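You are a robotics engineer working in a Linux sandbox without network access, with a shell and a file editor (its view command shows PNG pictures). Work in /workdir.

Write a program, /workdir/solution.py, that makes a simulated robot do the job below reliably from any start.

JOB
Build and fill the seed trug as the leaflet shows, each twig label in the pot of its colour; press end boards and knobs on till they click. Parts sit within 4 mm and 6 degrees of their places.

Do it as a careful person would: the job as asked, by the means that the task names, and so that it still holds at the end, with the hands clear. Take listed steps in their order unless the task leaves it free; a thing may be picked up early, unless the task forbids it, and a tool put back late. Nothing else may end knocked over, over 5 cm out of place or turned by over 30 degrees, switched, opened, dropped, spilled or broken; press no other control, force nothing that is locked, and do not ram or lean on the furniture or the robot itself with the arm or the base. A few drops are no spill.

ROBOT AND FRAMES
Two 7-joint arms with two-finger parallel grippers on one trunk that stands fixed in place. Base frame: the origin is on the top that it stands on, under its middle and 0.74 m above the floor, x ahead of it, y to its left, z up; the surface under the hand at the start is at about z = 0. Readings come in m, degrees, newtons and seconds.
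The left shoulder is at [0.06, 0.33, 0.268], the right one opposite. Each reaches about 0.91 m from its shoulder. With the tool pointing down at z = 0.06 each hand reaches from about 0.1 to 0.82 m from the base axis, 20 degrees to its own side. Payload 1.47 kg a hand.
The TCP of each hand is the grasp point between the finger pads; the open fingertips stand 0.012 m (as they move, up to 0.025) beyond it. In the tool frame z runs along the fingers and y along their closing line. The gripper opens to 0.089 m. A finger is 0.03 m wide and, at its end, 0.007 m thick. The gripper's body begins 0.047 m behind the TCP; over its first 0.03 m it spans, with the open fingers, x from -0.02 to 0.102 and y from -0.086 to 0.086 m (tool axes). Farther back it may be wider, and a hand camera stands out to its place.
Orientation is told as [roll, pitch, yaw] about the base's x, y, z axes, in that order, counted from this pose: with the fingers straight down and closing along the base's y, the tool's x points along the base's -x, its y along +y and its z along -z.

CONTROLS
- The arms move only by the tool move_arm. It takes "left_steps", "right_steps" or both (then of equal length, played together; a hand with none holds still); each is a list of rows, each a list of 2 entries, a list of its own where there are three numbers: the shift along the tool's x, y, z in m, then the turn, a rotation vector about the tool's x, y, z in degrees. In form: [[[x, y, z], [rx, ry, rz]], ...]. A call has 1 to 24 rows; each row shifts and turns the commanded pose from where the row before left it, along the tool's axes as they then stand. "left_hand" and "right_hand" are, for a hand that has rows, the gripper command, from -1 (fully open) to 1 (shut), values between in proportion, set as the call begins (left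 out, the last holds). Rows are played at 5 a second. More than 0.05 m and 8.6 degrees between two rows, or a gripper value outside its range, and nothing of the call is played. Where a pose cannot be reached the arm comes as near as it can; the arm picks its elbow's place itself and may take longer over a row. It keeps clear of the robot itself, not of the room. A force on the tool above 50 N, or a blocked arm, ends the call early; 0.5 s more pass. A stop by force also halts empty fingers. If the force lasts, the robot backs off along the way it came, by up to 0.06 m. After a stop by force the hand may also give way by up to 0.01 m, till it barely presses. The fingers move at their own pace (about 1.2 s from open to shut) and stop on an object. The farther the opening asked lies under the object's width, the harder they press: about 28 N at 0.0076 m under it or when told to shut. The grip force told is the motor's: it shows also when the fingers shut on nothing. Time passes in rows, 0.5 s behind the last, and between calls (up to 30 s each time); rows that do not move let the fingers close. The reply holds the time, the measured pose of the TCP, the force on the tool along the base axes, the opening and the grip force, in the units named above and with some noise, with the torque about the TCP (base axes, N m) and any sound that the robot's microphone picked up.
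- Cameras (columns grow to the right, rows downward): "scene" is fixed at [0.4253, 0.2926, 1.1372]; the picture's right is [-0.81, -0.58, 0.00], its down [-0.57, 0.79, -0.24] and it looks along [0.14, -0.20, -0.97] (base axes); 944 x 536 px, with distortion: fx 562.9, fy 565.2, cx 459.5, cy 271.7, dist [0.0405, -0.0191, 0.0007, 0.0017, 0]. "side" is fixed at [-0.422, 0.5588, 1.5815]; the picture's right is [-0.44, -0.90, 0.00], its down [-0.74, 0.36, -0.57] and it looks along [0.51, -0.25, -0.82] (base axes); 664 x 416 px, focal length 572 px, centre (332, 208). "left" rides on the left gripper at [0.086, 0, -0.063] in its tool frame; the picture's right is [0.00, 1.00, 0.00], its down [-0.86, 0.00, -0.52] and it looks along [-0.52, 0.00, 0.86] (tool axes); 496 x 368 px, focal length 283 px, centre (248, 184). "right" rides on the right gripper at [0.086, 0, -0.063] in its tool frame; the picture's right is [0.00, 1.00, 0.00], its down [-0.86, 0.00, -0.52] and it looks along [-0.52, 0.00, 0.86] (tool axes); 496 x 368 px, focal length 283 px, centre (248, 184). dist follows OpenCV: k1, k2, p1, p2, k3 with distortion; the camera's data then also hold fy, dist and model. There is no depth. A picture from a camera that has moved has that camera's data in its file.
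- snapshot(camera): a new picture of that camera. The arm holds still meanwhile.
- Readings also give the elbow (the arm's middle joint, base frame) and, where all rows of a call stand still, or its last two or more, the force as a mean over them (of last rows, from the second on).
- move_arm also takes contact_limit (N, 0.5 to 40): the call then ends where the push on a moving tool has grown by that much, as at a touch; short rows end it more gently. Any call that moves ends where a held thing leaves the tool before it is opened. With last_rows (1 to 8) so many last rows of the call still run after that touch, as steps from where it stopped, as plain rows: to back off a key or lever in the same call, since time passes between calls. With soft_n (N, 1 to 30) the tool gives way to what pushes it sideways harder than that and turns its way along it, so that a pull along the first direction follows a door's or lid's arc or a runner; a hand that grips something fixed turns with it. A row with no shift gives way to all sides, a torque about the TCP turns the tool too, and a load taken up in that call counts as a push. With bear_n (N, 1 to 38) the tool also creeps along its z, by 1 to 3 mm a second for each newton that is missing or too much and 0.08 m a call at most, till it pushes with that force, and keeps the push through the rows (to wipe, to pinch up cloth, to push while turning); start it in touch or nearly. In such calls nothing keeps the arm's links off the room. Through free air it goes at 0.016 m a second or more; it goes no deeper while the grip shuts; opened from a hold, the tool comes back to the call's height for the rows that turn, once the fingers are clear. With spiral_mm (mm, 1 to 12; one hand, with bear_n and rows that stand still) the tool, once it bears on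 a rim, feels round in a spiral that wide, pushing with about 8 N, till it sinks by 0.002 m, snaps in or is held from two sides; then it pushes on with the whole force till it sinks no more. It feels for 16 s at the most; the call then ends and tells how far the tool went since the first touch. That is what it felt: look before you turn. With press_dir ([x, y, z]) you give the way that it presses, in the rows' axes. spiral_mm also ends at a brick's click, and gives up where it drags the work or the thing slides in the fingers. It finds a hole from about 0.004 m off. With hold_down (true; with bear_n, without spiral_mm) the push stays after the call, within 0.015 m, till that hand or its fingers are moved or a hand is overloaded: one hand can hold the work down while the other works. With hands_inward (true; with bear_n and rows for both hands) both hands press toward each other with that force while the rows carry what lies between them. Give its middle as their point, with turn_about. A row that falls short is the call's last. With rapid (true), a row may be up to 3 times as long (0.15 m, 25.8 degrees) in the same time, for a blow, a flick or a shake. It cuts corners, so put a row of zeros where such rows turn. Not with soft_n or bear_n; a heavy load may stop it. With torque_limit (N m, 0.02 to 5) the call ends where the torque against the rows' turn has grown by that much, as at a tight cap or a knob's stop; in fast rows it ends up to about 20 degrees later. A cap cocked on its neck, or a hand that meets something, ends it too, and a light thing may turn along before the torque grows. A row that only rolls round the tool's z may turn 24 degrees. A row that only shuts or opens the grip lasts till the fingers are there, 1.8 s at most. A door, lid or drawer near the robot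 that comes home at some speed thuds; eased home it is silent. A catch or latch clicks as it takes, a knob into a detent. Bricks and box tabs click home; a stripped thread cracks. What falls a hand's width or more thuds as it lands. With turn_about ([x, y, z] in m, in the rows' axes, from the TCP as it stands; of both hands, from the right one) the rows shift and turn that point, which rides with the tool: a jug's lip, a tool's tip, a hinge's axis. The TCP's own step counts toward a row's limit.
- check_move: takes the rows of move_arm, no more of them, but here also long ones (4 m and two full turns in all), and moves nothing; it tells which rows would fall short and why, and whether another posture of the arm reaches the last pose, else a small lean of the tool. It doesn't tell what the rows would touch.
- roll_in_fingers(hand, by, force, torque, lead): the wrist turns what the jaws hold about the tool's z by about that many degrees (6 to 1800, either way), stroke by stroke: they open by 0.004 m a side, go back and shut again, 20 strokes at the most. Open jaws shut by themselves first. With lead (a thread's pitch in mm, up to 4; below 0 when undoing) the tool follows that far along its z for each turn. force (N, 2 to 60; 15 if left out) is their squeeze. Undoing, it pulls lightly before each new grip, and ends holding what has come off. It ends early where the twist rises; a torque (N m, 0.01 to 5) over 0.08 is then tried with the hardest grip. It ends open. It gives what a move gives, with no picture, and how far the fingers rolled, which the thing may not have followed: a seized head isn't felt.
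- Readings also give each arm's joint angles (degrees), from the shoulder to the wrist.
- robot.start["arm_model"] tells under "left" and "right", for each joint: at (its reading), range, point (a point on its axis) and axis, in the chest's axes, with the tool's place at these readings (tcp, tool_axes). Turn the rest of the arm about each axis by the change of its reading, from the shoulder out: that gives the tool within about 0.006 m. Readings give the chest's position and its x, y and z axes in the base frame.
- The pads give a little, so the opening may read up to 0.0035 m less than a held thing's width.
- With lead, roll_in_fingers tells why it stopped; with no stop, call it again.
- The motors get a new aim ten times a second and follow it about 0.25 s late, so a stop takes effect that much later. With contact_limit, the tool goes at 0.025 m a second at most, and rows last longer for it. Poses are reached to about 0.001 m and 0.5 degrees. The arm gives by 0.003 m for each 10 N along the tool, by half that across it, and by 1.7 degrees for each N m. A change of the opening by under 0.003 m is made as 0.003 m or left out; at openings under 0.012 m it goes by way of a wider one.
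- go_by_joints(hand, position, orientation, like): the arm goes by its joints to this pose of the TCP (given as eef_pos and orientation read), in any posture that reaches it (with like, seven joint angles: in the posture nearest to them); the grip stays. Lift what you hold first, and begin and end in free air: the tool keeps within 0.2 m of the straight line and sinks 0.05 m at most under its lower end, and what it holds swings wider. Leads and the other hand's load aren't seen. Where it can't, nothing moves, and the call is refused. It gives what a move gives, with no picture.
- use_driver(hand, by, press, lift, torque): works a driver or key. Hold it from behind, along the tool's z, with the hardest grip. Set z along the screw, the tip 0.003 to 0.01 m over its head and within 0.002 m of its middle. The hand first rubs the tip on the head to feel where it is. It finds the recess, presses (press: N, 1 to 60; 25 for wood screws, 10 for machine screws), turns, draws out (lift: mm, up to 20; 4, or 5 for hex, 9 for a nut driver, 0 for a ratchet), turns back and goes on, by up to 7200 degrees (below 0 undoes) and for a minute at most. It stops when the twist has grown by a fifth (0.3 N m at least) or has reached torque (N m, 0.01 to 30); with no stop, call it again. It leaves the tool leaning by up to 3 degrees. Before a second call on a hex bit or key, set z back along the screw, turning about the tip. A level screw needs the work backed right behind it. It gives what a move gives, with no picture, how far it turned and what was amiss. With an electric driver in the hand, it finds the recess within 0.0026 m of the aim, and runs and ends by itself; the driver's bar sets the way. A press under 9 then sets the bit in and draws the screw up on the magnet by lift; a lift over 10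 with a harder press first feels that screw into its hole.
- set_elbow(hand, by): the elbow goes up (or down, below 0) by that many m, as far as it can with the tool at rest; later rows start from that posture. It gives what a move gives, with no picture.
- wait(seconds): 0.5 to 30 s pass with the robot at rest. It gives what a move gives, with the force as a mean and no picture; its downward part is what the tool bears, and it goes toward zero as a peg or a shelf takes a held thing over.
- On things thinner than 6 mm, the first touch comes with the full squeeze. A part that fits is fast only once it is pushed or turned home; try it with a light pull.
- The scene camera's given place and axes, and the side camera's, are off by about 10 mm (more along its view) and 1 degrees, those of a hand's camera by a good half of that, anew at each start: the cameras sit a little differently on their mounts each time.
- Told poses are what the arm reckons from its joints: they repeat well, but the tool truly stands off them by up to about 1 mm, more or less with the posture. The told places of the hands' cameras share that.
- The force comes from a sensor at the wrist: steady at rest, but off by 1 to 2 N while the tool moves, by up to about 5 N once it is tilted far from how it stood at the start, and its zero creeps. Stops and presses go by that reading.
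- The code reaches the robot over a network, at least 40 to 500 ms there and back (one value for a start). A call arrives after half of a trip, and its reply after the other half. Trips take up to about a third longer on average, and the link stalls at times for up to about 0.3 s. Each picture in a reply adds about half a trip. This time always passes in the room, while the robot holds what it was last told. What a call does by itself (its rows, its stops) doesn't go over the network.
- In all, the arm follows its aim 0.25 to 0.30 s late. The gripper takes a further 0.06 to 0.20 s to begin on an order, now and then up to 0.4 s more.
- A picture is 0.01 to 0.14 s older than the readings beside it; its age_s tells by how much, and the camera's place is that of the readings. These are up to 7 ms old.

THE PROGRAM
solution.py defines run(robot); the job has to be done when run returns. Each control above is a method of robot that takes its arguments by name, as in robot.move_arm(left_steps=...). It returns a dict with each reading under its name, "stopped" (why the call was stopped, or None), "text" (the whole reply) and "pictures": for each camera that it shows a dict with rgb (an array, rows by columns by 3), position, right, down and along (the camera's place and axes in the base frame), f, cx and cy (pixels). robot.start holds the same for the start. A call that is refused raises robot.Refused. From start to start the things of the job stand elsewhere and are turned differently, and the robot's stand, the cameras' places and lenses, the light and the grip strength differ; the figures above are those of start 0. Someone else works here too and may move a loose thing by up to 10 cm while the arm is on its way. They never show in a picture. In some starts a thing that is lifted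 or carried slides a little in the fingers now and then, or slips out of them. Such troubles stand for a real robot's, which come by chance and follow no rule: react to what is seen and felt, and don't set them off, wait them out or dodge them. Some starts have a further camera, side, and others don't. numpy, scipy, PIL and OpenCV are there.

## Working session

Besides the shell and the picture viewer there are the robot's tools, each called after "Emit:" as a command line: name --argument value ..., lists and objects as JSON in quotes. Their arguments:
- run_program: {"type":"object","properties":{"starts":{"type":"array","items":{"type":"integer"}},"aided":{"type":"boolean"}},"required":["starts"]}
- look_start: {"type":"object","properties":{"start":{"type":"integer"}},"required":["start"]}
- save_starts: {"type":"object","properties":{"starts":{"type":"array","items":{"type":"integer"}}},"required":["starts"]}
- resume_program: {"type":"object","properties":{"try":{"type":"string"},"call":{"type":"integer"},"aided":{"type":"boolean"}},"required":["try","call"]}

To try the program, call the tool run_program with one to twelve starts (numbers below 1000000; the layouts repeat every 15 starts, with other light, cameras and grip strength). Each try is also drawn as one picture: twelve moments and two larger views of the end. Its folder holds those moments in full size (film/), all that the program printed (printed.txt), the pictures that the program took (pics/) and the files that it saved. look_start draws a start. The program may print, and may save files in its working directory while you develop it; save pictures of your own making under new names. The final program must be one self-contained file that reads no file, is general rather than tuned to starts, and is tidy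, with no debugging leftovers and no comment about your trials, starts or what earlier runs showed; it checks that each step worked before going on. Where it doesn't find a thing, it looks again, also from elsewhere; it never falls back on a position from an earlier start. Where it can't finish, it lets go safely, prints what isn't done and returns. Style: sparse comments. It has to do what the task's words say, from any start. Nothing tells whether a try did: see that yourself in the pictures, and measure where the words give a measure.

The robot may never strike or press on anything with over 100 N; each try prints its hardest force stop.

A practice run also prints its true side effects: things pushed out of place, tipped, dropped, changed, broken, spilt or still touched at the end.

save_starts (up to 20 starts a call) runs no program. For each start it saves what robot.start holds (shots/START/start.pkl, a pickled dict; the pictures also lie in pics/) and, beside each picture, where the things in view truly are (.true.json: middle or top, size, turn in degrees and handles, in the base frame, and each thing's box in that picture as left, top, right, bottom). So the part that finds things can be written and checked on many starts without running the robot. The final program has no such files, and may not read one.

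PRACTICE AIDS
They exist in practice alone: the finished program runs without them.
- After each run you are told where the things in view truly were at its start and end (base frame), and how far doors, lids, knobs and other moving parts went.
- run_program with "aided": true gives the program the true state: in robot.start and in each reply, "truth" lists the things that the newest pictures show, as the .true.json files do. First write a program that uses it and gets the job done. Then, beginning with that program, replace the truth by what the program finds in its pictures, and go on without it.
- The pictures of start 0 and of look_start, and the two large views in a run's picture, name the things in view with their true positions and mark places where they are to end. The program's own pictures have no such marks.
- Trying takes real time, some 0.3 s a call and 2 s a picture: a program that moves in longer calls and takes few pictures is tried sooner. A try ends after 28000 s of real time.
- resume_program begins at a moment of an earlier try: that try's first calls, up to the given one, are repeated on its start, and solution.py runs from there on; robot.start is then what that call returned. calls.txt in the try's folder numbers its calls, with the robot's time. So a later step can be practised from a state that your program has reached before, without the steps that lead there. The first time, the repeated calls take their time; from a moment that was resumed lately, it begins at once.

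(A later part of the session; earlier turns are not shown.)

```bash
cd /workdir && cat src/80_job.py
```

```text
# ---------------------------------------------------------------- the job

GATES = {END: [0.019], SLAT: [0.042], PLATE: [0.125, 0.026], POT: [0.032], LABEL: [0.043], HANDLE: [0.028],
         KNOB: [0.016]}
BOARDS = (END, SLAT, HANDLE)
SEATED = {END: 0.004, SLAT: 0.003, PLATE: 0.003, POT: 0.004, LABEL: 0.008, HANDLE: 0.003, KNOB: 0.005}


class Awkward(Trouble):
    """A part cannot be put in as it is held."""


class Place:
    """Where a part is to go: a seat in the frame of what will carry it, or a pose on the table."""

    def __init__(self, shape, carrier, seat, colour=""):
        self.shape, self.carrier, self.seat, self.colour = shape, carrier, seat, colour
        self.gates = GATES[shape] if carrier else [0.015]
        self.thing = None
        self.snaps = self.loose = bool(carrier) and carrier.shape is FLOOR and shape in PUSHES

    def __str__(self):
        return f"{self.colour} {self.shape.name}".strip()

    @property
    def pose(self):
        return self.carrier.pose @ self.seat if self.carrier else self.seat

    def fits(self, thing, leeway=1.0):
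        pose = nearest_turn(self.pose, thing.shape, thing.pose)
        off = np.linalg.norm(apply(pose, thing.shape.heart) - apply(thing.pose, thing.shape.heart))
        leeway *= 1.6 if thing.shape is LABEL else 1.0
        return off < 0.0035 * leeway and angle_between(pose, thing.pose) < (9 if thing.shape is KNOB else 5) * leeway


def leaflet_steps(floor, pots):
    return [*[Place(END, floor, flat(x, 0, 0.014, 90)) for x in (-0.105, 0.105)],
            *[Place(SLAT, floor, shift(0, y, 0.0155)) for y in (0.0702, -0.0702)],
            Place(PLATE, floor, shift(z=0.032)),
            *[Place(POT, floor, shift(x * MM, y * MM, 0.014), colour) for colour, (x, y) in POT_PLACES.items()],
            *[Place(LABEL, pots[colour], shift(z=0.012), colour) for colour in POT_PLACES],
            Place(HANDLE, floor, shift(z=0.126)),
            *[Place(KNOB, floor, shift(x, 0, 0.138)) for x in (-0.105, 0.105)]]


class Job:
    def __init__(self, robot):
        self.bench = Bench(robot)
        self.steps = []

    def prepare(self):
        bench = self.bench
        for hand in bench.hands:
            hand.glide(raised(hand.pose, max(0.4 - hand.pose[2, 3], 0.01)), 0.03)
            hand.repose(hand.aloft)
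            hand.repose(hand.parked)
        for _ in range(3):
            try:
                bench.survey()
                break
            except Trouble as trouble:
                print(f"survey: {trouble}")
        else:
            raise Trouble("the parts could not be surveyed")
        self.steps = leaflet_steps(bench.all_of(FLOOR)[0], {pot.colour: pot for pot in bench.all_of(POT)})

    # ------------------------------------------------------------ planning

    def resting_places(self, thing, *further):
        """Places at which a part can be put down for a while, the handiest first."""
        bench, shape = self.bench, thing.shape
        yield from (Place(shape, rack, seat) for rack, seat in bench.free_seats(shape))
        for hand in bench.hands:
            if not hand.held:
                hand.park()
        spots, bare = bench.picture().bare_table()
        obstacles = bench.clutter(thing)
        for rest in [rest for rest in RESTS[shape] if shape is not PLATE or not rest[2, 3]] + list(further):
            yaws = range(0, 360, 30) if shape.repeat or lean_of(rest) > 1 else [0]
            poses = np.array([flat(*spot, yaw) @ rest for spot in spots[bare > 0.035][::23] for yaw in yaws])
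            points = shape.edges["point"][:60] @ poses[:, :3, :3].transpose(0, 2, 1) + poses[:, None, :3, 3]
            cells = np.rint((points[..., :2] - spots[0, :2]) / 0.005).astype(int) @ [1, len(np.unique(spots[:, 0]))]
            margin = bare[cells.clip(0, len(bare) - 1)].min(1)
            poses, margin = poses[margin > 0.015], margin[margin > 0.015]
            reach = np.min([np.linalg.norm(poses[:, :2, 3] - hand.arm.shoulder[:2], axis=1) for hand in bench.hands], 0)
            costs = (abs(reach - 0.5) + 0.2 * np.linalg.norm(poses[:, :3, 3] - thing.pose[:3, 3], axis=1)
                     - 3 * np.minimum(margin, 0.06) + 0.05 * CHANCE.random(len(poses)))
            for pose in poses[np.argsort(costs)[:60]]:
                if gaps_at(shape.boxes, pose, obstacles, 0.02)[0] > 0.012:
                    yield Place(shape, None, pose)

    def access(self, thing, pose=None, elbow=0.008):
        """How a thing can be left at a pose, or taken where it is."""
        obstacles = self.bench.obstacles(thing)
        if pose is not None:
            return Access(thing, pose, obstacles, False, elbow)
        access = Access(thing, thing.pose, obstacles, True, elbow)
        if has_fallen(thing.pose) or access.open_to(self.bench.hands):
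            return access
        return Access(thing, thing.pose, obstacles, True, elbow, flipped=True)

    def stopover(self, source, target):
        """A plan that brings a thing to where it is handier for the target, or more upright; and that place."""
        hands, thing = self.bench.hands, source.thing
        if source.open_to(hands):
            onward = [grasp for grasp in source.grasps if any(target.stands(hand, grasp) for hand in hands)]
            for stop in self.resting_places(thing):
                plan = best_plan(hands, source, self.access(thing, stop.pose))
                if plan and (lean_of(thing.pose) - 45 > lean_of(stop.pose) > 45 or best_plan(
                        hands, Access(thing, stop.pose, target.obstacles, True, target.elbow), target, onward)):
                    return plan, stop
        return None

    def plan_for(self, things, place):
        """The best plan to bring one of the things to the place, or else to a stopover, and where it leads; or None.

        A board that has fallen over is taken up anyhow, for the other hand to take it over.
        """
        hands = self.bench.hands
        for elbow in (0.008, 0.002):
            pairs = [(self.access(thing, None, elbow), self.access(thing, place.pose, elbow)) for thing in things]
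            plan = cheapest(best_plan(hands, *pair) for pair in pairs) or cheapest(
                best_plan(hands, source, source) for source, _ in pairs
                if place.shape in BOARDS and has_fallen(source.thing.pose))
            move = (plan, place) if plan else next(filter(None, (self.stopover(*pair) for pair in pairs)), None)
            if move:
                return move
        return None

    def meeting(self, giver, place):
        """A posture in which a hand can hold its part out to the other hand, and the other's plan; or None."""
        thing, obstacles, taker = giver.held, self.bench.obstacles(giver.held), giver.other
        leans = [turn("x", roll) for roll in (0, 25, -25, 45, -45)] + [turn("y", pitch) for pitch in (40, -40, 90, -90)]
        poses = np.array([flat(x, y, z, yaw) @ lean for x in (0.4, 0.5, 0.6) for y in (-0.1, 0, 0.1)
                          for z in (0.22, 0.3) for yaw in range(0, 360, 15) for lean in leans])
        tools, tool = poses @ inverse(giver.grip), giver.tool_boxes()
        joints, fine = giver.arm.solve(tools)
        poses, tools, joints = poses[fine], tools[fine], joints[fine]
        gaps = np.min([room(tool, tools, obstacles), giver.arm_room(joints, obstacles),
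                       giver.robot_room(joints, tool, taker.body(taker.parked))], 0)
        facing = tools[:, 1, 2] * np.sign(taker.arm.shoulder[1])
        costs = giver.dislike(joints) - facing + CHANCE.random(len(poses))
        target, found = self.access(thing, place.pose), []
        firm = GRASPS[thing.shape] + [grasp for grasp in FALLEN_GRASPS[thing.shape] if grasp.firm]
        onward = [grasp for grasp in firm if target.stands(taker, grasp)]
        for k in [k for k in np.argsort(costs) if gaps[k] > 0.04][:200]:
            source = Access(thing, poses[k], obstacles + giver.body(joints[k]).grown(0.015), True)
            plan = best_plan([taker], source, target if onward else source, onward or GRASPS[thing.shape])
            if plan:
                found.append((joints[k], plan))
            if len(found) == 12:
                break
        return min(found, key=lambda meeting: meeting[1].cost, default=None)

    def stand_for(self, hand, place):
        """Where the hand has to be to leave its part at the place as it holds it now, broadside to the other hand."""
        def cost(stand):
            broadside = abs(stand.tool[:2, 1] @ unit((hand.other.arm.shoulder * [0, 1, 0] - stand.tool[:3, 3] / 2)[:2]))
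            return stand.cost + abs(stand.joints - hand.joints).max() / 400 - 0.8 * broadside

        for elbow, grace in ((0.008, 0.0), (0.003, 0.002)):
            access = Access(hand.held, place.pose, self.bench.obstacles(hand.held), False, elbow, grace)
            stands = access.stands(hand, hand.grasp_as_held())
            if stands:
                return min(stands, key=cost)
        return None

    # ------------------------------------------------------------ taking

    def confirm(self, hand, thing):
        """Makes sure by the hand's own camera that the thing is where the hand is heading."""
        bench, believed = self.bench, thing.pose
        view = bench.picture(hand)
        if thing is hand.other.held:
            hand.other.sight_load([view, bench.picture(hand.other)])
        elif thing not in bench.notice([view]) or not bench.place_by_sight(thing, [view], NUDGED):
            bench.lose(thing)
        if bench.lost or apart(thing.pose, believed) > 0.006 or angle_between(thing.pose, believed) > 8:
            raise Trouble(f"the {thing} is not where it was")

    def reach_down(self, hand, thing, grasp, stand):
        """Comes down on a thing, with a look from above and another from just over it; returns the tool's goal."""
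        def goal(height=0.0):
            return raised(nearest_turn(thing.pose, thing.shape, stand.part) @ grasp.entry, height, stand.up)

        hand.prepare_fingers(grasp.wide)
        hand.approach(stand)
        self.confirm(hand, thing)
        top = (thing.boxes().corners() @ stand.up).max()
        tips = (finger_boxes(grasp.wide).at(goal()).corners() @ stand.up).min()
        over = np.clip(top + 0.008 - tips, 0.008, stand.rise * 0.8)
        way = straight(hand.pose, goal(stand.rise * 0.9), 0.01)
        touched = hand.follow(way + straight(way[-1], goal(over), 0.005), contact_limit=4)
        if not touched:
            self.confirm(hand, thing)
            way = straight(hand.pose, goal(over * 0.8), 0.005)
            touched = hand.follow(way + straight(way[-1], goal(), 0.003), contact_limit=3)
        if not hand.is_at(goal(), 0.002 if touched and not has_fallen(thing.pose) else 0.005):
            hand.failed.append(stand.joints_above)
            raise Trouble(f"the fingers did not get to the {thing}")
        return goal()

    def pick(self, plan):
        """Takes a thing from where it rests, or out of the other hand."""
        hand, thing, grasp, giver = plan.hand, plan.thing, plan.grasp, plan.hand.other
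        hand.arrive(self.reach_down(hand, thing, grasp, plan.take), 0.0013)
        if grasp.lean:
            # The higher finger only just gets down to the part, so the lower one is set on the table.
            hand.glide(raised(hand.pose, -0.004), MM, contact_limit=3)
        hand.set_opening(0.0)
        if abs(hand.opening - grasp.width + MM) > 0.004:
            hand.set_opening(grasp.wide)
            hand.failed.append(plan.take.joints_above)
            if thing is not giver.held:
                self.bench.lose(thing)
            raise Trouble(f"the fingers missed the {thing}")
        thing.move(nearest_turn(thing.pose, thing.shape, plan.take.part))
        hand.take(thing, grasp)
        if thing is giver.held:
            giver.held = None
            giver.set_opening(giver.grasp.wide)
            giver.glide(giver.pose @ shift(z=-0.04), 0.008, contact_limit=5)
        hand.withdraw()
        self.sight_held(hand)

    def regrasp(self, hand, place):
        """Hands a part that is held awkwardly over to the other hand, or else puts it down to be taken anew."""
        meeting = hand.held.shape in BOARDS and hand.grasp not in GRASPS[hand.held.shape] and self.meeting(hand, place)
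        if meeting:
            hand.travel(meeting[0])
            self.pick(meeting[1])
        else:
            self.set_down(hand)

    # ------------------------------------------------------------ putting

    def post_watcher(self, hand, place, stand):
        """Brings the other hand's camera to where it sees the held part go in; returns the hands that see it."""
        thing, bench = hand.held, self.bench
        poses = [raised(stand.part, height) for height in place.gates]
        points = np.concatenate([apply(pose, thing.shape.edges["point"][:60]) for pose in poses])
        others = hand.body() + hand.body(stand.joints)
        screen = hand.body(hand.arm.solve(raised(stand.tool, place.gates[-1]), stand.joints)[0])

        def broadside(lenses):
            sight = unit(lenses[:, :3, 3] - points.mean(0))
            return 0.15 + abs(sight @ stand.tool[:3, 1])

        watcher = bench.go_to_look(bench.viewpoints(hand.other, points, (0.17, 0.22, 0.28, 0.36), (20, 32, 45, 58),
                                                    broadside, [thing], others, screen))
        return [watcher, hand] if watcher else [hand]

    def sight_held(self, hand, eyes=None, carrier=None):
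        """Measures how the part sits in the fingers, and where it is against what is to carry it."""
        thing, bench = hand.held, self.bench
        views = [bench.picture(one) for one in eyes or [hand]]
        if carrier and carrier not in bench.notice(views):
            bench.lose(carrier.carrier or carrier)
            raise Trouble(f"the {carrier} is not where it was")
        hand.sight_load(views)
        if carrier:
            fit(views, {thing: hand.grip_slack(), carrier: NUDGED}, bench.things, (2.5, 1.5), axes={thing: hand.pose})
            hand.grip = inverse(hand.pose) @ thing.pose
        return views

    def tool_for(self, hand, place, height=0.0):
        thing = hand.held
        return nearest_turn(raised(place.pose, height), thing.shape, thing.pose) @ inverse(hand.grip)

    def line_up(self, hand, place, gate, eyes):
        """Brings the held part by sight to a height right over its seat."""
        for _ in range(4):
            self.sight_held(hand, eyes, place.carrier)
            goal = self.tool_for(hand, place, gate)
            aside = np.linalg.norm((goal - hand.pose)[:2, 3]) + angle_between(hand.pose, goal) / 600
            off = np.hypot(aside, (goal - hand.pose)[2, 3])
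            if aside > 0.012:
                raise Trouble(f"the {hand.held} is no longer over its place")
            if off > 0.0012:
                level = raised(goal, max(hand.pose[2, 3] - goal[2, 3], 0) * 0.8)
                way = straight(hand.pose, level, 0.005) if off > 0.01 else [hand.pose]
                hand.follow(way + straight(way[-1], goal, 0.005), contact_limit=6)
            if off < 0.004:
                break

    def height(self, hand, place):
        return hand.held.pose[2, 3] - place.pose[2, 3]

    def lower(self, hand, place, height, enough):
        """Lowers the held part to a height over its seat, feeling round for the way in if it catches."""
        for catches in range(3):
            way = self.height(hand, place) - height
            goal = raised(hand.pose, -way) if catches else self.tool_for(hand, place, height)
            hand.glide(goal, 0.002 if way < 0.05 else 0.004, contact_limit=5)
            if self.height(hand, place) > enough and catches < 2:
                hand.bear(9, spiral=3 * catches)
            if self.height(hand, place) <= enough:
                return True
        return False

    def insert(self, hand, place, eyes):
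        gates = place.gates
        stages = [(gate, below, below + 0.004) for gate, below in zip(gates, gates[1:])]
        stages.append((gates[-1], -0.003, SEATED[place.shape]))
        for _ in range(3):
            for gate, below, enough in stages:
                if self.height(hand, place) > gate - 0.004:
                    self.line_up(hand, place, gate, eyes)
                if not self.lower(hand, place, below, enough):
                    break
            else:
                if place.shape is not HANDLE or not place.carrier:
                    return
                # The handle swings in the fingers so easily that a peg in its way is not felt.
                self.sight_held(hand, eyes, place.carrier)
                if place.fits(hand.held, 1.3):
                    return
            hand.glide(raised(hand.pose, gate + 0.002 - self.height(hand, place)), 0.005)
        raise Awkward(f"the {hand.held} does not go in")

    def press(self, hand, forces):
        """Bears down ever harder till there is a click, unless the hand slides off."""
        clicks, start = self.bench.clicks, hand.pose
        for force in forces:
            if self.bench.clicks == clicks and np.linalg.norm((hand.pose - start)[:2, 3]) < 0.004:
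                hand.bear(force)

    def check(self, place, views, leeway=1.0):
        """Looks whether a part that was let go sits in its place, from further sides while there is doubt."""
        bench, thing = self.bench, place.thing
        slack = {thing: SETTLED, **({place.carrier: NUDGED} if place.carrier else {})}
        for heights, enough in ((None, 0.45), ((30, 45), 0.4), ((60, 75), 0.3)):
            if heights:
                with contextlib.suppress(Barred):
                    views = [*views, bench.look_at(outline_points(thing), (0.2, 0.26, 0.34), heights, but=[thing])]
            thing.move(nearest_turn(place.pose, thing.shape, thing.pose))
            fit(views, slack, bench.things, (6, 4, 2.5, 1.5))
            shows = support(views, [thing], bench.things)[0] > enough and not bench.seems_perched(thing, views)
            if shows and place.fits(thing, leeway):
                return thing.move(nearest_turn(place.pose, thing.shape, thing.pose))
        place.thing = None
        if not shows:
            bench.lose(thing)
        raise Trouble(f"the {thing} does not sit right")

    def put(self, hand, place):
        thing, bench = hand.held, self.bench
        stand = self.stand_for(hand, place)
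        if not stand:
            raise Awkward(f"the {thing} cannot be put in as it is held")
        hand.approach(stand)
        eyes = self.post_watcher(hand, place, stand)
        clicks = bench.clicks
        self.insert(hand, place, eyes)
        if place.snaps and bench.clicks == clicks and hand.grasp in GRASPS[thing.shape]:
            self.press(hand, (12, 17, 21, 25))
        hand.held, place.thing = None, thing
        thing.rest_on(place.carrier)
        thing.move(nearest_turn(place.pose, thing.shape, thing.pose))
        hand.set_opening(hand.grasp.loose)
        place.loose = place.snaps and bench.clicks <= clicks
        hand.withdraw()
        self.check(place, [bench.picture(one) for one in eyes])

    def set_down(self, hand):
        """Puts the held part down anywhere, at worst just as it hangs in the fingers."""
        lowest = (hand.held.boxes() + finger_boxes(hand.grasp.loose).at(hand.pose)).bottom().min()
        for place in self.resting_places(hand.held, shift(*-hand.held.pose[:2, 3], 0.002 - lowest) @ hand.held.pose):
            if self.stand_for(hand, place):
                return self.put(hand, place)
        raise Trouble(f"no place to put the {hand.held} down")

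    def touch(self, access, pushes):
        """Comes down on a part with shut fingertips; returns the hand, or None if there is no way."""
        plan = best_plan(self.bench.hands, access, access, pushes)
        if not plan:
            return None
        plan.hand.prepare_fingers(0.0)
        plan.hand.approach(plan.take)
        plan.hand.glide(raised(plan.take.tool, 0.008), 0.005, contact_limit=5)
        plan.hand.glide(raised(plan.take.tool, -0.006), 0.002, contact_limit=5)
        return plan.hand

    def push_home(self, place):
        """Presses on a part's top till it clicks."""
        bench, thing, clicks = self.bench, place.thing, self.bench.clicks
        hand = self.touch(self.access(thing), PUSHES[thing.shape])
        if hand:
            self.press(hand, (14, 20, 26, 32, 38))
            hand.withdraw()
        place.loose = bench.clicks <= clicks
        if place.loose:
            self.check(place, [])
            raise Stuck(f"the {thing} did not click")

    def drag(self, thing):
        """Slides a part that cannot be taken where it lies to where it has more room."""
        bench, points = self.bench, apply(thing.pose, thing.shape.skin()[0])
        dots, clutter = Boxes([shift(*point) for point in points], 0 * points, 0 * points[:, 0]), bench.clutter(thing)

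        def passing(boxes, way):
            return boxes.at([shift(*-way * part) for part in np.linspace(0, 1, 7)])

        def roominess(way):
            inward = ramp(np.linalg.norm((points + way - [0.5, 0, 0]) * [1, 1.3, 0], axis=1), 0.5, 0.35)
            return (dots.at(shift(*way)).gaps(clutter, 0.04) + 0.05 * inward).mean()

        least, pushes = min(dots.gaps(clutter).min(), 0) - MM, pushes_on(thing)
        ways = sorted(grid((-0.09, 0.1), (-0.09, 0.1), 0.01), key=roominess, reverse=True)
        for way in [way for way in ways if dots.gaps(passing(clutter, way)).min() > least][:30:3]:
            access = Access(thing, thing.pose, passing(bench.obstacles(thing), way), True, 0.035)
            access.poses = access.poses[:1]
            hand = self.touch(access, pushes)
            if hand:
                return hand.bear(5, rows=hand.rows_through(straight(hand.pose, shift(*way) @ hand.pose, 0.008)))

    # ------------------------------------------------------------ the steps

    def recover(self, place):
        """Gets the hands into the clear and finds what has gone astray."""
        for hand in self.bench.hands:
            hand.withdraw()
        while self.bench.lost:
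            thing = max(self.bench.lost, key=lambda thing: len(thing.load))
            belongs = place.carrier and thing.shape is place.shape
            self.bench.locate(thing, [(place.carrier, place.seat)] if belongs else [])

    def advance(self, place, things):
        """Makes the next move toward having a part fast in its place."""
        holder = next((hand for hand in self.bench.hands if hand.held), None)
        if place.thing:
            self.push_home(place)
        elif holder:
            try:
                self.put(holder, place)
            except Awkward as trouble:
                print(f"{place}: {trouble}")
                self.regrasp(holder, place)
        elif any(map(place.fits, things)):
            place.thing = next(filter(place.fits, things))
            place.thing.rest_on(place.carrier)
        elif move := self.plan_for(things, place):
            plan, stop = move
            self.pick(plan)
            if stop is not place:
                self.put(plan.hand, stop)
        else:
            thing = things[CHANCE.integers(len(things))]
            if has_fallen(thing.pose) or not (thing.carrier or self.access(thing).open_to(self.bench.hands)):
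                self.drag(thing)
            self.bench.lose(thing)
            raise Stuck(f"no way to take the {thing}")

    def parts_for(self, place):
        done = [step.thing for step in self.steps]
        return [thing for thing in self.bench.things + self.bench.lost
                if thing.shape is place.shape and thing.colour == place.colour and thing not in done]

    def mount(self, place, things):
        """Gets one of the things into the place, whatever goes wrong on the way."""
        for thing in things:
            if has_fallen(thing.pose) and thing in self.bench.things:
                self.bench.lose(thing)
        patience = 24
        while patience > 0:
            patience -= 1
            try:
                self.recover(place)
                self.advance(place, things)
            except Trouble as trouble:
                print(f"{place}: {trouble}")
                patience -= 6 * isinstance(trouble, Stuck)
            if place.thing and not place.loose:
                return
        raise Trouble(f"gave up on the {place}")

    def fetch_early(self):
        """Brings nearer what could not be reached past the half-built trug."""
        bench = self.bench
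        for k, place in enumerate(self.steps):
            gone = [thing for step in self.steps[:k + 1] for thing in bench.all_of(step.shape)]
            later = join([bench.obstacles(*gone), *[step.shape.boxes.at(step.pose) for step in self.steps[:k]]])
            for thing in self.parts_for(place):
                if not Access(thing, thing.pose, later, True, 0.016).open_to(bench.hands):
                    move = self.stopover(self.access(thing), Access(thing, place.pose, later))
                    if move:
                        self.mount(move[1], [thing])

    def inspect(self):
        """Looks the finished trug over from two sides."""
        bench, floor = self.bench, self.bench.all_of(FLOOR)[0]
        for _ in range(3):
            views = [bench.look_at(outline_points(*floor.with_load()), (0.27, 0.34, 0.42), (35, 45, 55),
                                   lambda lenses: 1.2 + lenses[:, :3, 2] @ floor.pose[:3, 1] * side,
                                   but=floor.with_load()) for side in (1, -1)]
            if floor in bench.notice(views):
                break
            self.recover(self.steps[-1])
        for place in self.steps:
            try:
                self.check(place, views, 2.0)
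            except Trouble as trouble:
                print(f"{place}: {trouble}")

    def undone(self):
        return [place for place in self.steps if not place.thing or place.loose]

    def build(self):
        self.prepare()
        frame = Thing(PLATE_FRAME, raised(self.bench.all_of(PLATE)[0].pose, -PLATE_STAND))
        self.fetch_early()
        for _ in range(3):
            for place in self.undone():
                self.mount(place, self.parts_for(place))
                if place.shape is PLATE and frame not in self.bench.things:
                    self.bench.things.append(frame)
            self.inspect()
            if not self.undone():
                break

    def finish(self):
        """Puts down what is still held and takes the hands away."""
        for hand in self.bench.hands:
            with contextlib.suppress(Trouble):
                if hand.held:
                    self.set_down(hand)
        for hand in self.bench.hands * 2:
            with contextlib.suppress(Trouble):
                hand.park()


def run(robot):
    job = Job(robot)
    try:
        job.build()
    except Exception as trouble:
        print(f"Stopped: {trouble}.")
    job.finish()
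    if not job.steps:
        print("Not done: no part of the trug is built.")
    elif job.undone():
        print("Not done: " + ", ".join(map(str, job.undone())) + ".")
    else:
        print("The trug is built and filled.")
```

```bash
cd /workdir && cat src/70_grips.py && cat src/30_shapes.py | sed -n 130,265p
```

```text
# ---------------------------------------------------------------- choosing a grip

HEIGHTS = np.array([0, 0.008, 0.02, 0.035, 0.05, 0.07, 0.095, 0.125, 0.16, 0.2, 0.25])
TILTS = (0, 10, -10, 20, -20, 30, -30, 40, -40, 50, -50, 60, -60)


class Grasp:
    """A way to hold a part: the tool's pose in the part's frame, and the openings (given in mm) round it.

    With a lean the tool comes a little askew, and the part rights itself between the pads as they shut.
    A grasp that is not firm takes a board by its edges, where it may stay askew.
    """

    def __init__(self, point, pad, width, tilt, cost=0.0, yaw=0.0, spare=16.0, lean=0.0, roll=0.0, firm=True):
        self.width, self.wide, self.loose, self.firm = width * MM, (width + spare) * MM, (width + 9) * MM, firm
        tips = (shift(*np.multiply(point, MM)) @ turn("x", roll) @ turn("z", yaw) @ FINGERS_DOWN @ turn("y", tilt)
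                @ shift(z=pad * MM))
        back = shift(z=-tip_reach(self.width))
        self.pose = tips @ back
        self.entry = raised(tips, (self.wide / 2 + 0.002) * abs(np.sin(np.radians(lean)))) @ turn("x", lean) @ back
        self.lean, self.cost = lean, cost + min(abs(tilt), 90) / 20 + abs(lean) / 2


def off_table(height, pad, tilt):
    return max(height, 1.8 + pad * np.cos(np.radians(tilt)) + 15.3 * abs(np.sin(np.radians(tilt))))


def all_round(point, width, tilts, cost, pads=(6, 2.5, -1), **options):
    """Grasps at a point from either side, tilted within a range."""
    return [Grasp(point, pad, width, tilt, cost + (pads[0] - pad) / 2.5, **options)
            for pad in pads for tilt in range(-165, 181, 15) if tilts[0] <= abs(tilt) <= tilts[1]]


def across(z, width):
    """Grasps over the height of a long part that lies on its side."""
    return [grasp for x in (20, -20, 40, -40, 60, -60, 80, -80) for roll in (90, -90)
            for grasp in all_round((x, 0, z), width, (0, 30), 4 + abs(abs(x) - 40) / 40, roll=roll, firm=False)]


PLATE_WEBS = ((0, 0, 0, 29, 0), (66, 0, 0, 29, 1.5), (-66, 0, 0, 29, 1.5),
              *[(x, y, 90, 25, 1.5) for x in (33, -33) for y in (35, -35)])
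PLATE_DIPS = (*[(tilt, z, 0) for tilt in (0, 8, 15, 20) for z in (-4, -1.5)], (30, 0.4, 5.5), (40, 2.6, 9.3),
              (0, 1, 0), (10, 3.6, 0), (20, 6.1, 5), (30, 8.6, 7))
GRASPS = {
    END: [Grasp((0, 0, z), 10, 10, tilt, (z - 87) / 20) for z in (87, 93, 99) for tilt in TILTS[:9]],
    SLAT: [Grasp((x, 0, 34 - pad), pad, 8, tilt, abs(x) / 30 + (9 - pad) / 2)
           for x in range(-96, 97, 12) for pad in (9, 5) for tilt in TILTS[:9] if not tilt or not x % 24],
    PLATE: [Grasp(apply(flat(x, y, z, yaw), (-lead * side, 0, 0)), 0, width, tilt * side, cost + (z + 4) / 3, yaw, 34)
            for x, y, yaw, width, cost in PLATE_WEBS for tilt, z, lead in PLATE_DIPS
            for side in ((1, -1) if tilt else (1,))],
    HANDLE: [Grasp((x, 0, off_table(0, 5, tilt)), 5, 22, tilt, abs(x) / 30, spare=20 - abs(lean) * 0.7, lean=lean)
             for x in (0, 25, -25, 50, -50, 75, -75, 95, -95) for tilt in TILTS[:9]
             for lean in (0, 7, -7, 11, -11, 15, -15) if abs(tilt) < 15 or not lean],
    POT: [Grasp((0, 0, 43), 6, 46.5, tilt, (16 - spare) / 4, spare=spare) for tilt in TILTS for spare in (16, 9)],
    LABEL: [Grasp((0, 0, 78), 9, 9, tilt, spare=15) for tilt in TILTS],
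    KNOB: [Grasp((0, 0, off_table(10, 6, tilt)), 6, 19.5, tilt, (20 - spare) / 8, spare=spare)
           for tilt in TILTS for spare in (20, 9)],
}
FALLEN_GRASPS = {
    END: [*all_round((0, 0, 129), 8, (0, 135), 4, yaw=90, firm=False),
          *all_round((0, 0, 124), 8, (0, 60), 4, yaw=90, firm=False),
          *all_round((0, 0, -17), 60, (90, 120), 3, yaw=90, firm=False),
          *all_round((0, 0, -7), 60, (135, 180), 3, yaw=90, firm=False),
          *[grasp for x in (35, -35) for grasp in all_round((x, 0, 50), 10, (45, 105), 2, [6])]],
    SLAT: across(17, 34) + [grasp for x in (40, -40, 80, -80) for grasp in all_round((x, 0, 4), 8, (135, 180), 3, [6])],
    HANDLE: across(6, 12),
    POT: [*[grasp for z, tilts in ((40, (75, 120)), (31, (120, 165))) for spare in (16, 9)
            for grasp in all_round((0, 0, z), 46.5, tilts, 5 - spare / 4, [6], spare=spare)],
          *[Grasp((0, 0, 23), pad, 46.5, 0, 9 - pad / 3, spare=11, roll=roll)
            for pad in (6, 1, -4) for roll in (90, -90)]],
    LABEL: [*[grasp for z in (69, 45, 20)
              for grasp in all_round((0, 0, z), 9, (60, 135), (69 - z) / 10, (6, 2.5), spare=15)],
            *[Grasp((0, 0, z + 15 * way), pad, 9, side * (90 + tilt * way), (89 - z) / 10 + tilt / 8, spare=15)
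              for z in (72, 45) for tilt, pad in ((15, -1.5), (30, -6), (45, -11.8))
              for way, side in itertools.product((1, -1), repeat=2)]],
    KNOB: [grasp for z, tilts in ((18, (60, 120)), (12, (60, 120)), (6, (135, 165)))
           for grasp in all_round((0, 0, z), 19.5, tilts, (18 - z) / 5)],
    PLATE: [],
}
FALLEN_GRASPS = {shape: [grasp for grasp in grasps
                         if hand_boxes(grasp.width + 2 * MM).at(grasp.pose).gaps(shape.solid).min() > 0.8 * MM]
                 for shape, grasps in FALLEN_GRASPS.items()}
PUSHES = {shape: [Grasp((0, 0, top), 0, 0, tilt, spare=0) for tilt in (0, 7, -7, 14, -14, 21, -21)]
          for shape, top in ((END, 136), (KNOB, 22))}
RISE = {END: 0.095, SLAT: 0.07, PLATE: 0.07, HANDLE: 0.05, POT: 0.07, LABEL: 0.07, KNOB: 0.05}


def pushes_on(thing):
    """Ways to set shut fingertips on the middle of a thing, however it lies."""
    middle = apply(thing.pose, thing.shape.skin()[0]).mean(0)
    pushes = []
    for yaw, tilt in itertools.product(range(0, 360, 20), (0, 15, -15, 30, -30)):
        push = Grasp((0, 0, 0), 0, 0, tilt, yaw=yaw, spare=0)
        poses = inverse(thing.pose) @ [shift(*middle + UP * height) @ push.pose for height in np.arange(0, 0.1, MM)]
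        push.pose = push.entry = poses[np.argmax(gaps_at(hand_boxes(0.0), poses, thing.shape.solid, 0.003) > 0.002)]
        pushes.append(push)
    return pushes


class Stand:
    """A tool pose at which a part is taken or left, with the pose above it from which the tool comes straight."""

    def __init__(self, part, tools, postures, cost):
        self.part, self.cost = part, cost
        self.tool, self.above, self.joints, self.joints_above = tools[0], tools[-1], postures[0], postures[-1]
        self.rise, self.up = apart(self.above, self.tool), unit((self.above - self.tool)[:3, 3])


class Access:
    """The stands from which the hands can take a thing at a pose, or leave it there.

    `elbow` is the gap that the arm's links have to keep from the obstacles.
    """

    def __init__(self, thing, pose, obstacles, taking=False, elbow=0.008, grace=0.0, flipped=False):
        self.thing, self.shape, self.taking, self.flipped = thing, thing.shape, taking, flipped
        self.obstacles, self.elbow, self.grace = obstacles.grown(-grace), elbow, grace
        self.own = thing.shape.solid.at(pose)
        self.grasps = GRASPS[self.shape] + FALLEN_GRASPS[self.shape] * has_fallen(pose)
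        self.poses = np.array([pose @ turn("z", yaw) for yaw in range(0, 360, thing.shape.repeat or 4)])
        self.stands = functools.cache(lambda hand, grasp: list(self.search(hand, grasp)))

    def open_to(self, hands):
        return any(self.stands(hand, grasp) for grasp in self.grasps for hand in hands)

    def search(self, hand, grasp):
        entry, opening = (grasp.entry, grasp.wide) if self.taking else (grasp.pose, grasp.loose)
        opened, carried = hand_boxes(opening), self.shape.boxes.at(inverse(entry))
        fingers, other = opened + finger_boxes(grasp.width), hand.other.body(hand.other.parked).grown(-self.grace)
        poses = self.poses[abs(self.poses[:, 2] @ grasp.pose[:, 1]) < 0.8]
        poses = poses[room(fingers, poses @ entry, Boxes()) > 0.0005 - self.grace]
        poses = poses[gaps_at(fingers, poses @ entry, self.obstacles, 0.002) > 0.0012]
        if not len(poses):
            return
        postures, fine = hand.arm.solve(poses @ entry, hand.arm.flipped_guess(poses @ entry) if self.flipped else None)
        fine = np.flatnonzero(fine & (hand.robot_room(postures, opened, other) > 0.008))
        for k in fine[::len(fine) // 20 + 1]:
            closing = (poses[k] @ grasp.pose)[:3, 1] * self.taking
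            column = np.array([raised(poses[k] @ entry, height, unit(UP - closing * closing[2])) for height in HEIGHTS])
            gap = gaps_at(fingers, column, self.obstacles, 0.015)
            joints, fine = hand.arm.solve(column, postures[k] if self.flipped else None)
            robot_room = hand.robot_room(joints, opened, other)
            elbow_room = np.minimum(robot_room, hand.arm_room(joints, self.obstacles) + 0.008 - self.elbow)
            fine &= (gap > 0.0012) & (elbow_room > 0.008) & (abs(joints[:, 6] - joints[0, 6]) < 90)
            fine &= gaps_at(opened, column, self.own, MM) > 0
            clear = np.minimum(gap, room(carried, column, self.obstacles, 0.015)).clip(None, 0.012)
            clear *= (HEIGHTS >= RISE[self.shape]) & np.logical_and.accumulate(fine)
            way = slice(clear.argmax() + 1)
            tight = (3 * ramp(gap[way].min(), 0.007, 0.001) + 2 * ramp(clear.max(), 0.012, 0.006)
                     + 3 * ramp(elbow_room[way].min(), 0.025, 0.008) + 6 * ramp(robot_room[way].min(), 0.013, 0.009))
            strain = (ramp(joints[way, 3].min(), 60, 25) + 2 * ramp(joints[way, 3].max(), 150, 165)
                      + ramp(abs(joints[0, 6]), 130, 210) + 4 * abs(closing[2])
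                      + 3 * ramp(lean_of(column[0]), 135, 70))
            dislike = hand.dislike(joints[way][-1])
            if clear.max() > 0.006 and dislike < 12:
                yield Stand(poses[k], column[way], joints[way], tight + strain + dislike)


class Plan:
    def __init__(self, thing, hand, grasp, take, leave):
        self.thing, self.hand, self.grasp, self.take = thing, hand, grasp, take
        turning = abs(take.joints - leave.joints).max() + abs(take.joints - hand.joints).max()
        self.cost = grasp.cost + take.cost + leave.cost + turning / 400


def cheapest(options):
    return min(filter(None, options), key=lambda option: option.cost, default=None)


def best_plan(hands, source, target, grasps=None):
    """The best hand and grasp to bring a thing from one pose to another, or None."""
    best = None
    for grasp in sorted(source.grasps if grasps is None else grasps, key=lambda grasp: grasp.cost):
        if best and grasp.cost > best.cost - 0.4:
            break
        best = cheapest([best] + [Plan(source.thing, hand, grasp, take, leave) for hand in hands
                                  for take in source.stands(hand, grasp) for leave in target.stands(hand, grasp)])
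    return best


END = Shape(
    "end board",
    [upright([(82, 0), (82, 38), (76.3, 38), (74.8, 33), (74.8, 15.5), (65.5, 15.5), (65.5, 36), (16, 112)],
             10, "sage", 4),
     prism(oblong(-30, 30, -5, 5), -13, 0, "none", 3),
     lathe([(4, 113), (4, 133), (3, 134.5), (0, 134.5)], "none", 2, 16)],
    END_BOXES + drum(4, 112, 134, 4), ((0, 0, 50), "sage"), solid=END_BOXES + drum(2.7, 112, 133, 4))

SLAT = Shape(
    "slat", [upright([(98, 0), (99.4, 4), (99.4, 14), (110.6, 14), (110.6, 4), (112, 0), (123, 0), (123, 34)],
                     8, "pale", 3.5)],
    join([block(-123, 123, -4, 4, 14, 34), block(-99.4, 99.4, -4, 4, 0, 14), twice(block(110.7, 123, -4, 4, 0, 14))]),
    ((0, 0, 30), "pale"))

PLATE = Shape(
    "pot plate",
    [prism(oblong(-99, 99, -65, 65), 0, 6, "wood", 5)] + [hole(x, y, 20.5, 0, 6, "wood", 4, 20)
                                                         for x, y in POT_PLACES.values()],
    join([block(-99, 99, -14.5, 14.5, 0, 6), twice(block(-99, 99, 55.5, 65, 0, 6)),
          twice(block(86.5, 99, -65, 65, 0, 6)), twice(block(20.5, 45.5, -65, 65, 0, 6))]), ((0, 0, 6), "wood"))

HANDLE = Shape(
    "handle", [prism(oblong(-122, 122, -11, 11), 0, 12, "wood", 7), both(hole(105, 0, 4.6, 0, 12, "none", 2, 12))],
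    block(-122, 122, -11, 11, 0, 12), ((0, 0, 8), "wood"))

POT = Shape(
    "pot",
    [lathe([(0, 0), (15, 0), (16.9, 9)], "any", 6), lathe([(16.9, 9), (21.6, 32)], "paint", 6),
     lathe([(21.6, 32), (23.1, 33.5), (23.3, 44.5), (22.4, 45.8), (21.2, 46.2)], "paint", 2),
     lathe([(21.2, 46.2), (20.5, 45.6), (20.45, 43)], "none", 1),
     lathe([(20, 45), (20, 46.2), (0, 46.2)], "soil", 5)],
    drum(23.3, 32, 46.5, 12) + drum(21.6, 16, 32) + drum(18.3, 0, 16), ((0, 0, 42), "soil"), 0,
    drum(21, 32, 41) + drum(16, 16, 32) + drum(13.5, 0, 16))

LABEL = Shape(
    "label",
    [lathe([(0, 0), (3.5, 0), (4.5, 2), (4.5, 42)], "dark", 3.5, 16), lathe([(4.5, 42), (4.5, 71)], "wood", 3.5, 16),
     lathe([(4.5, 71), (4.5, 86.5), (3.3, 88), (0, 88)], "paint", 3.5, 16),
     band(4.5, 42, 1, "dark"), band(4.5, 71, -1, "paint")],
    drum(4.5, 0, 88, 4), ((0, 0, 57), "any"), 0, drum(3, 0, 87, 4))

KNOB = Shape(
    "knob", [lathe([(0, 0), (9, 0), (9.7, 1.5), (9.7, 14.5), (8.6, 17), (6, 19), (0, 20)], "ruddy", 5)],
    drum(10, 0, 20), ((0, 0, 12), "ruddy"), 0, drum(8, 1, 16))

END_RACK = Shape("end rack", [prism(oblong(-60, 60, -48, 48), 0, 18, "dark", 6)],
                 block(-60, 60, -48, 48, 0, 18), ((0, 0, 18), "dark"))
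PLATE_FRAME = Shape(
    "plate stand", [both(prism(oblong(86, 97, -69, 69), 0, 9, "dark", 4)),
                    both(prism(oblong(-86, 86, 57, 68), 0, 5, "dark", 4))],
    twice(block(86, 97, -69, 69, 0, 9) + block(-86, 86, 57, 68, 0, 5)), ((91, 0, 9), "dark"))
RIDGES = ((13, 21), (31, 39))
SLAT_RACK = Shape(
    "slat rack", [prism(oblong(-50, 50, -41, 41), 0, 12, "dark", 5),
                  *[both(prism(oblong(-50, 50, *y), 12, 23, "none", 4)) for y in RIDGES]],
    block(-50, 50, -41, 41, 0, 23), ((0, 0, 12), "dark"),
    solid=join([block(-50, 50, -41, 41, 0, 12), *[twice(block(-50, 50, *y, 12, 23)) for y in RIDGES]]))
HOLDER = Shape("label holder", [prism(oblong(-118, 118, -17, 17), 0, 26, "dark", 7)],
               block(-118, 118, -17, 17, 0, 26), ((0, 0, 20), "any"))

LEAFLET_FACE = shift(0, -0.09, 0.006) @ turn("x", 58)
LEAFLET = Shape(
    "leaflet", [placed(prism(oblong(-212, 212, 0, 296), -2, 0, "pale", 7), LEAFLET_FACE),
                *[drawing(x, y) for x in (-153, -51, 51, 153) for y in (38, 122, 210)]],
    block(-215, 215, -6, 310, -8, 1).at(LEAFLET_FACE) + block(-195, 195, 50, 108, 0, 220),
    ((51, -25, 109), "print"), 360, block(-212, 212, 0, 296, -2, 0).at(LEAFLET_FACE))

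STOCK = {END_RACK: [(END, shift(0, y, 0.018)) for y in (-0.027, 0.027)],
         SLAT_RACK: [(SLAT, shift(0, y, 0.012)) for y in (-0.026, 0.026)],
         HOLDER: [(LABEL, shift(0.04 * k - 0.1, 0, 0.005)) for k in range(6)]}
PLATE_STAND = 0.009
RESTS = {POT: [np.eye(4), shift(z=0.0146) @ turn("y", 76), shift(z=0.0465) @ turn("y", 180)],
         KNOB: [np.eye(4), shift(z=0.0097) @ turn("y", 90), shift(z=0.02) @ turn("y", 180)],
         LABEL: [shift(z=0.0045) @ turn("y", 90)],
         END: [shift(z=0.005) @ turn("x", 90)],
         SLAT: [np.eye(4), shift(z=0.004) @ turn("x", 90), shift(z=0.034) @ turn("x", 180)],
         HANDLE: [np.eye(4), shift(z=0.011) @ turn("x", 90)],
         PLATE: [np.eye(4), shift(z=PLATE_STAND)]}
PAINTED = {shape: np.array([apply(turn("z", yaw), (r * MM, 0, z * MM)) for yaw in range(0, 360, 15)])
           for shape, r, z in ((POT, 21.8, 45), (LABEL, 1.5, 83))}


class Thing:
    """A part where it is believed to be, with the things that rest in it."""

    def __init__(self, shape, pose, carrier=None):
        self.shape, self.pose, self.carrier, self.load = shape, pose, None, []
        self.colour, self.tints, self.seen_from = "", [], np.inf
        self.rest_on(carrier)

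    def __str__(self):
        return f"{self.colour} {self.shape.name}".strip()

    def rest_on(self, carrier):
        if self.carrier:
            self.carrier.load.remove(self)
        self.carrier = carrier
        if carrier:
            carrier.load.append(self)

    def with_load(self):
        return [self] + [thing for part in self.load for thing in part.with_load()]

    def move(self, pose):
        change = pose @ inverse(self.pose)
        for thing in self.with_load():
            thing.pose = change @ thing.pose

    def edges(self):
        edges = self.shape.edges.copy()
        edges["surface"][edges["surface"] == SURFACES.index("paint")] = SURFACES.index(self.colour or "any")
        return edges

    def whole(self):
        """Its shape in its colour, together with what rests in it."""
        if not self.load or self.shape is HOLDER:
            shape = copy.copy(self.shape)
            shape.edges = self.edges()
            return shape
        parts = {part: inverse(self.pose) @ part.pose for part in self.with_load()}
        return Shape(self.shape.name, [placed(part.edges(), pose) for part, pose in parts.items()],
                     join(part.shape.boxes.at(pose) for part, pose in parts.items()), ((0, 0, 25), "any"),
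                     360 if any(part.colour for part in parts) else 180,
                     join(part.shape.solid.at(pose) for part, pose in parts.items()))

    def clarity(self):
        """How well it can be expected to show: the filled trug hides its own edges, and its load shifts in it."""
        return 0.8 if self.shape is FLOOR and len(self.load) > 4 else 1.0

    def boxes(self):
        return self.shape.boxes.at(self.pose)

    def solid(self):
        return self.shape.solid.at(self.pose)
```

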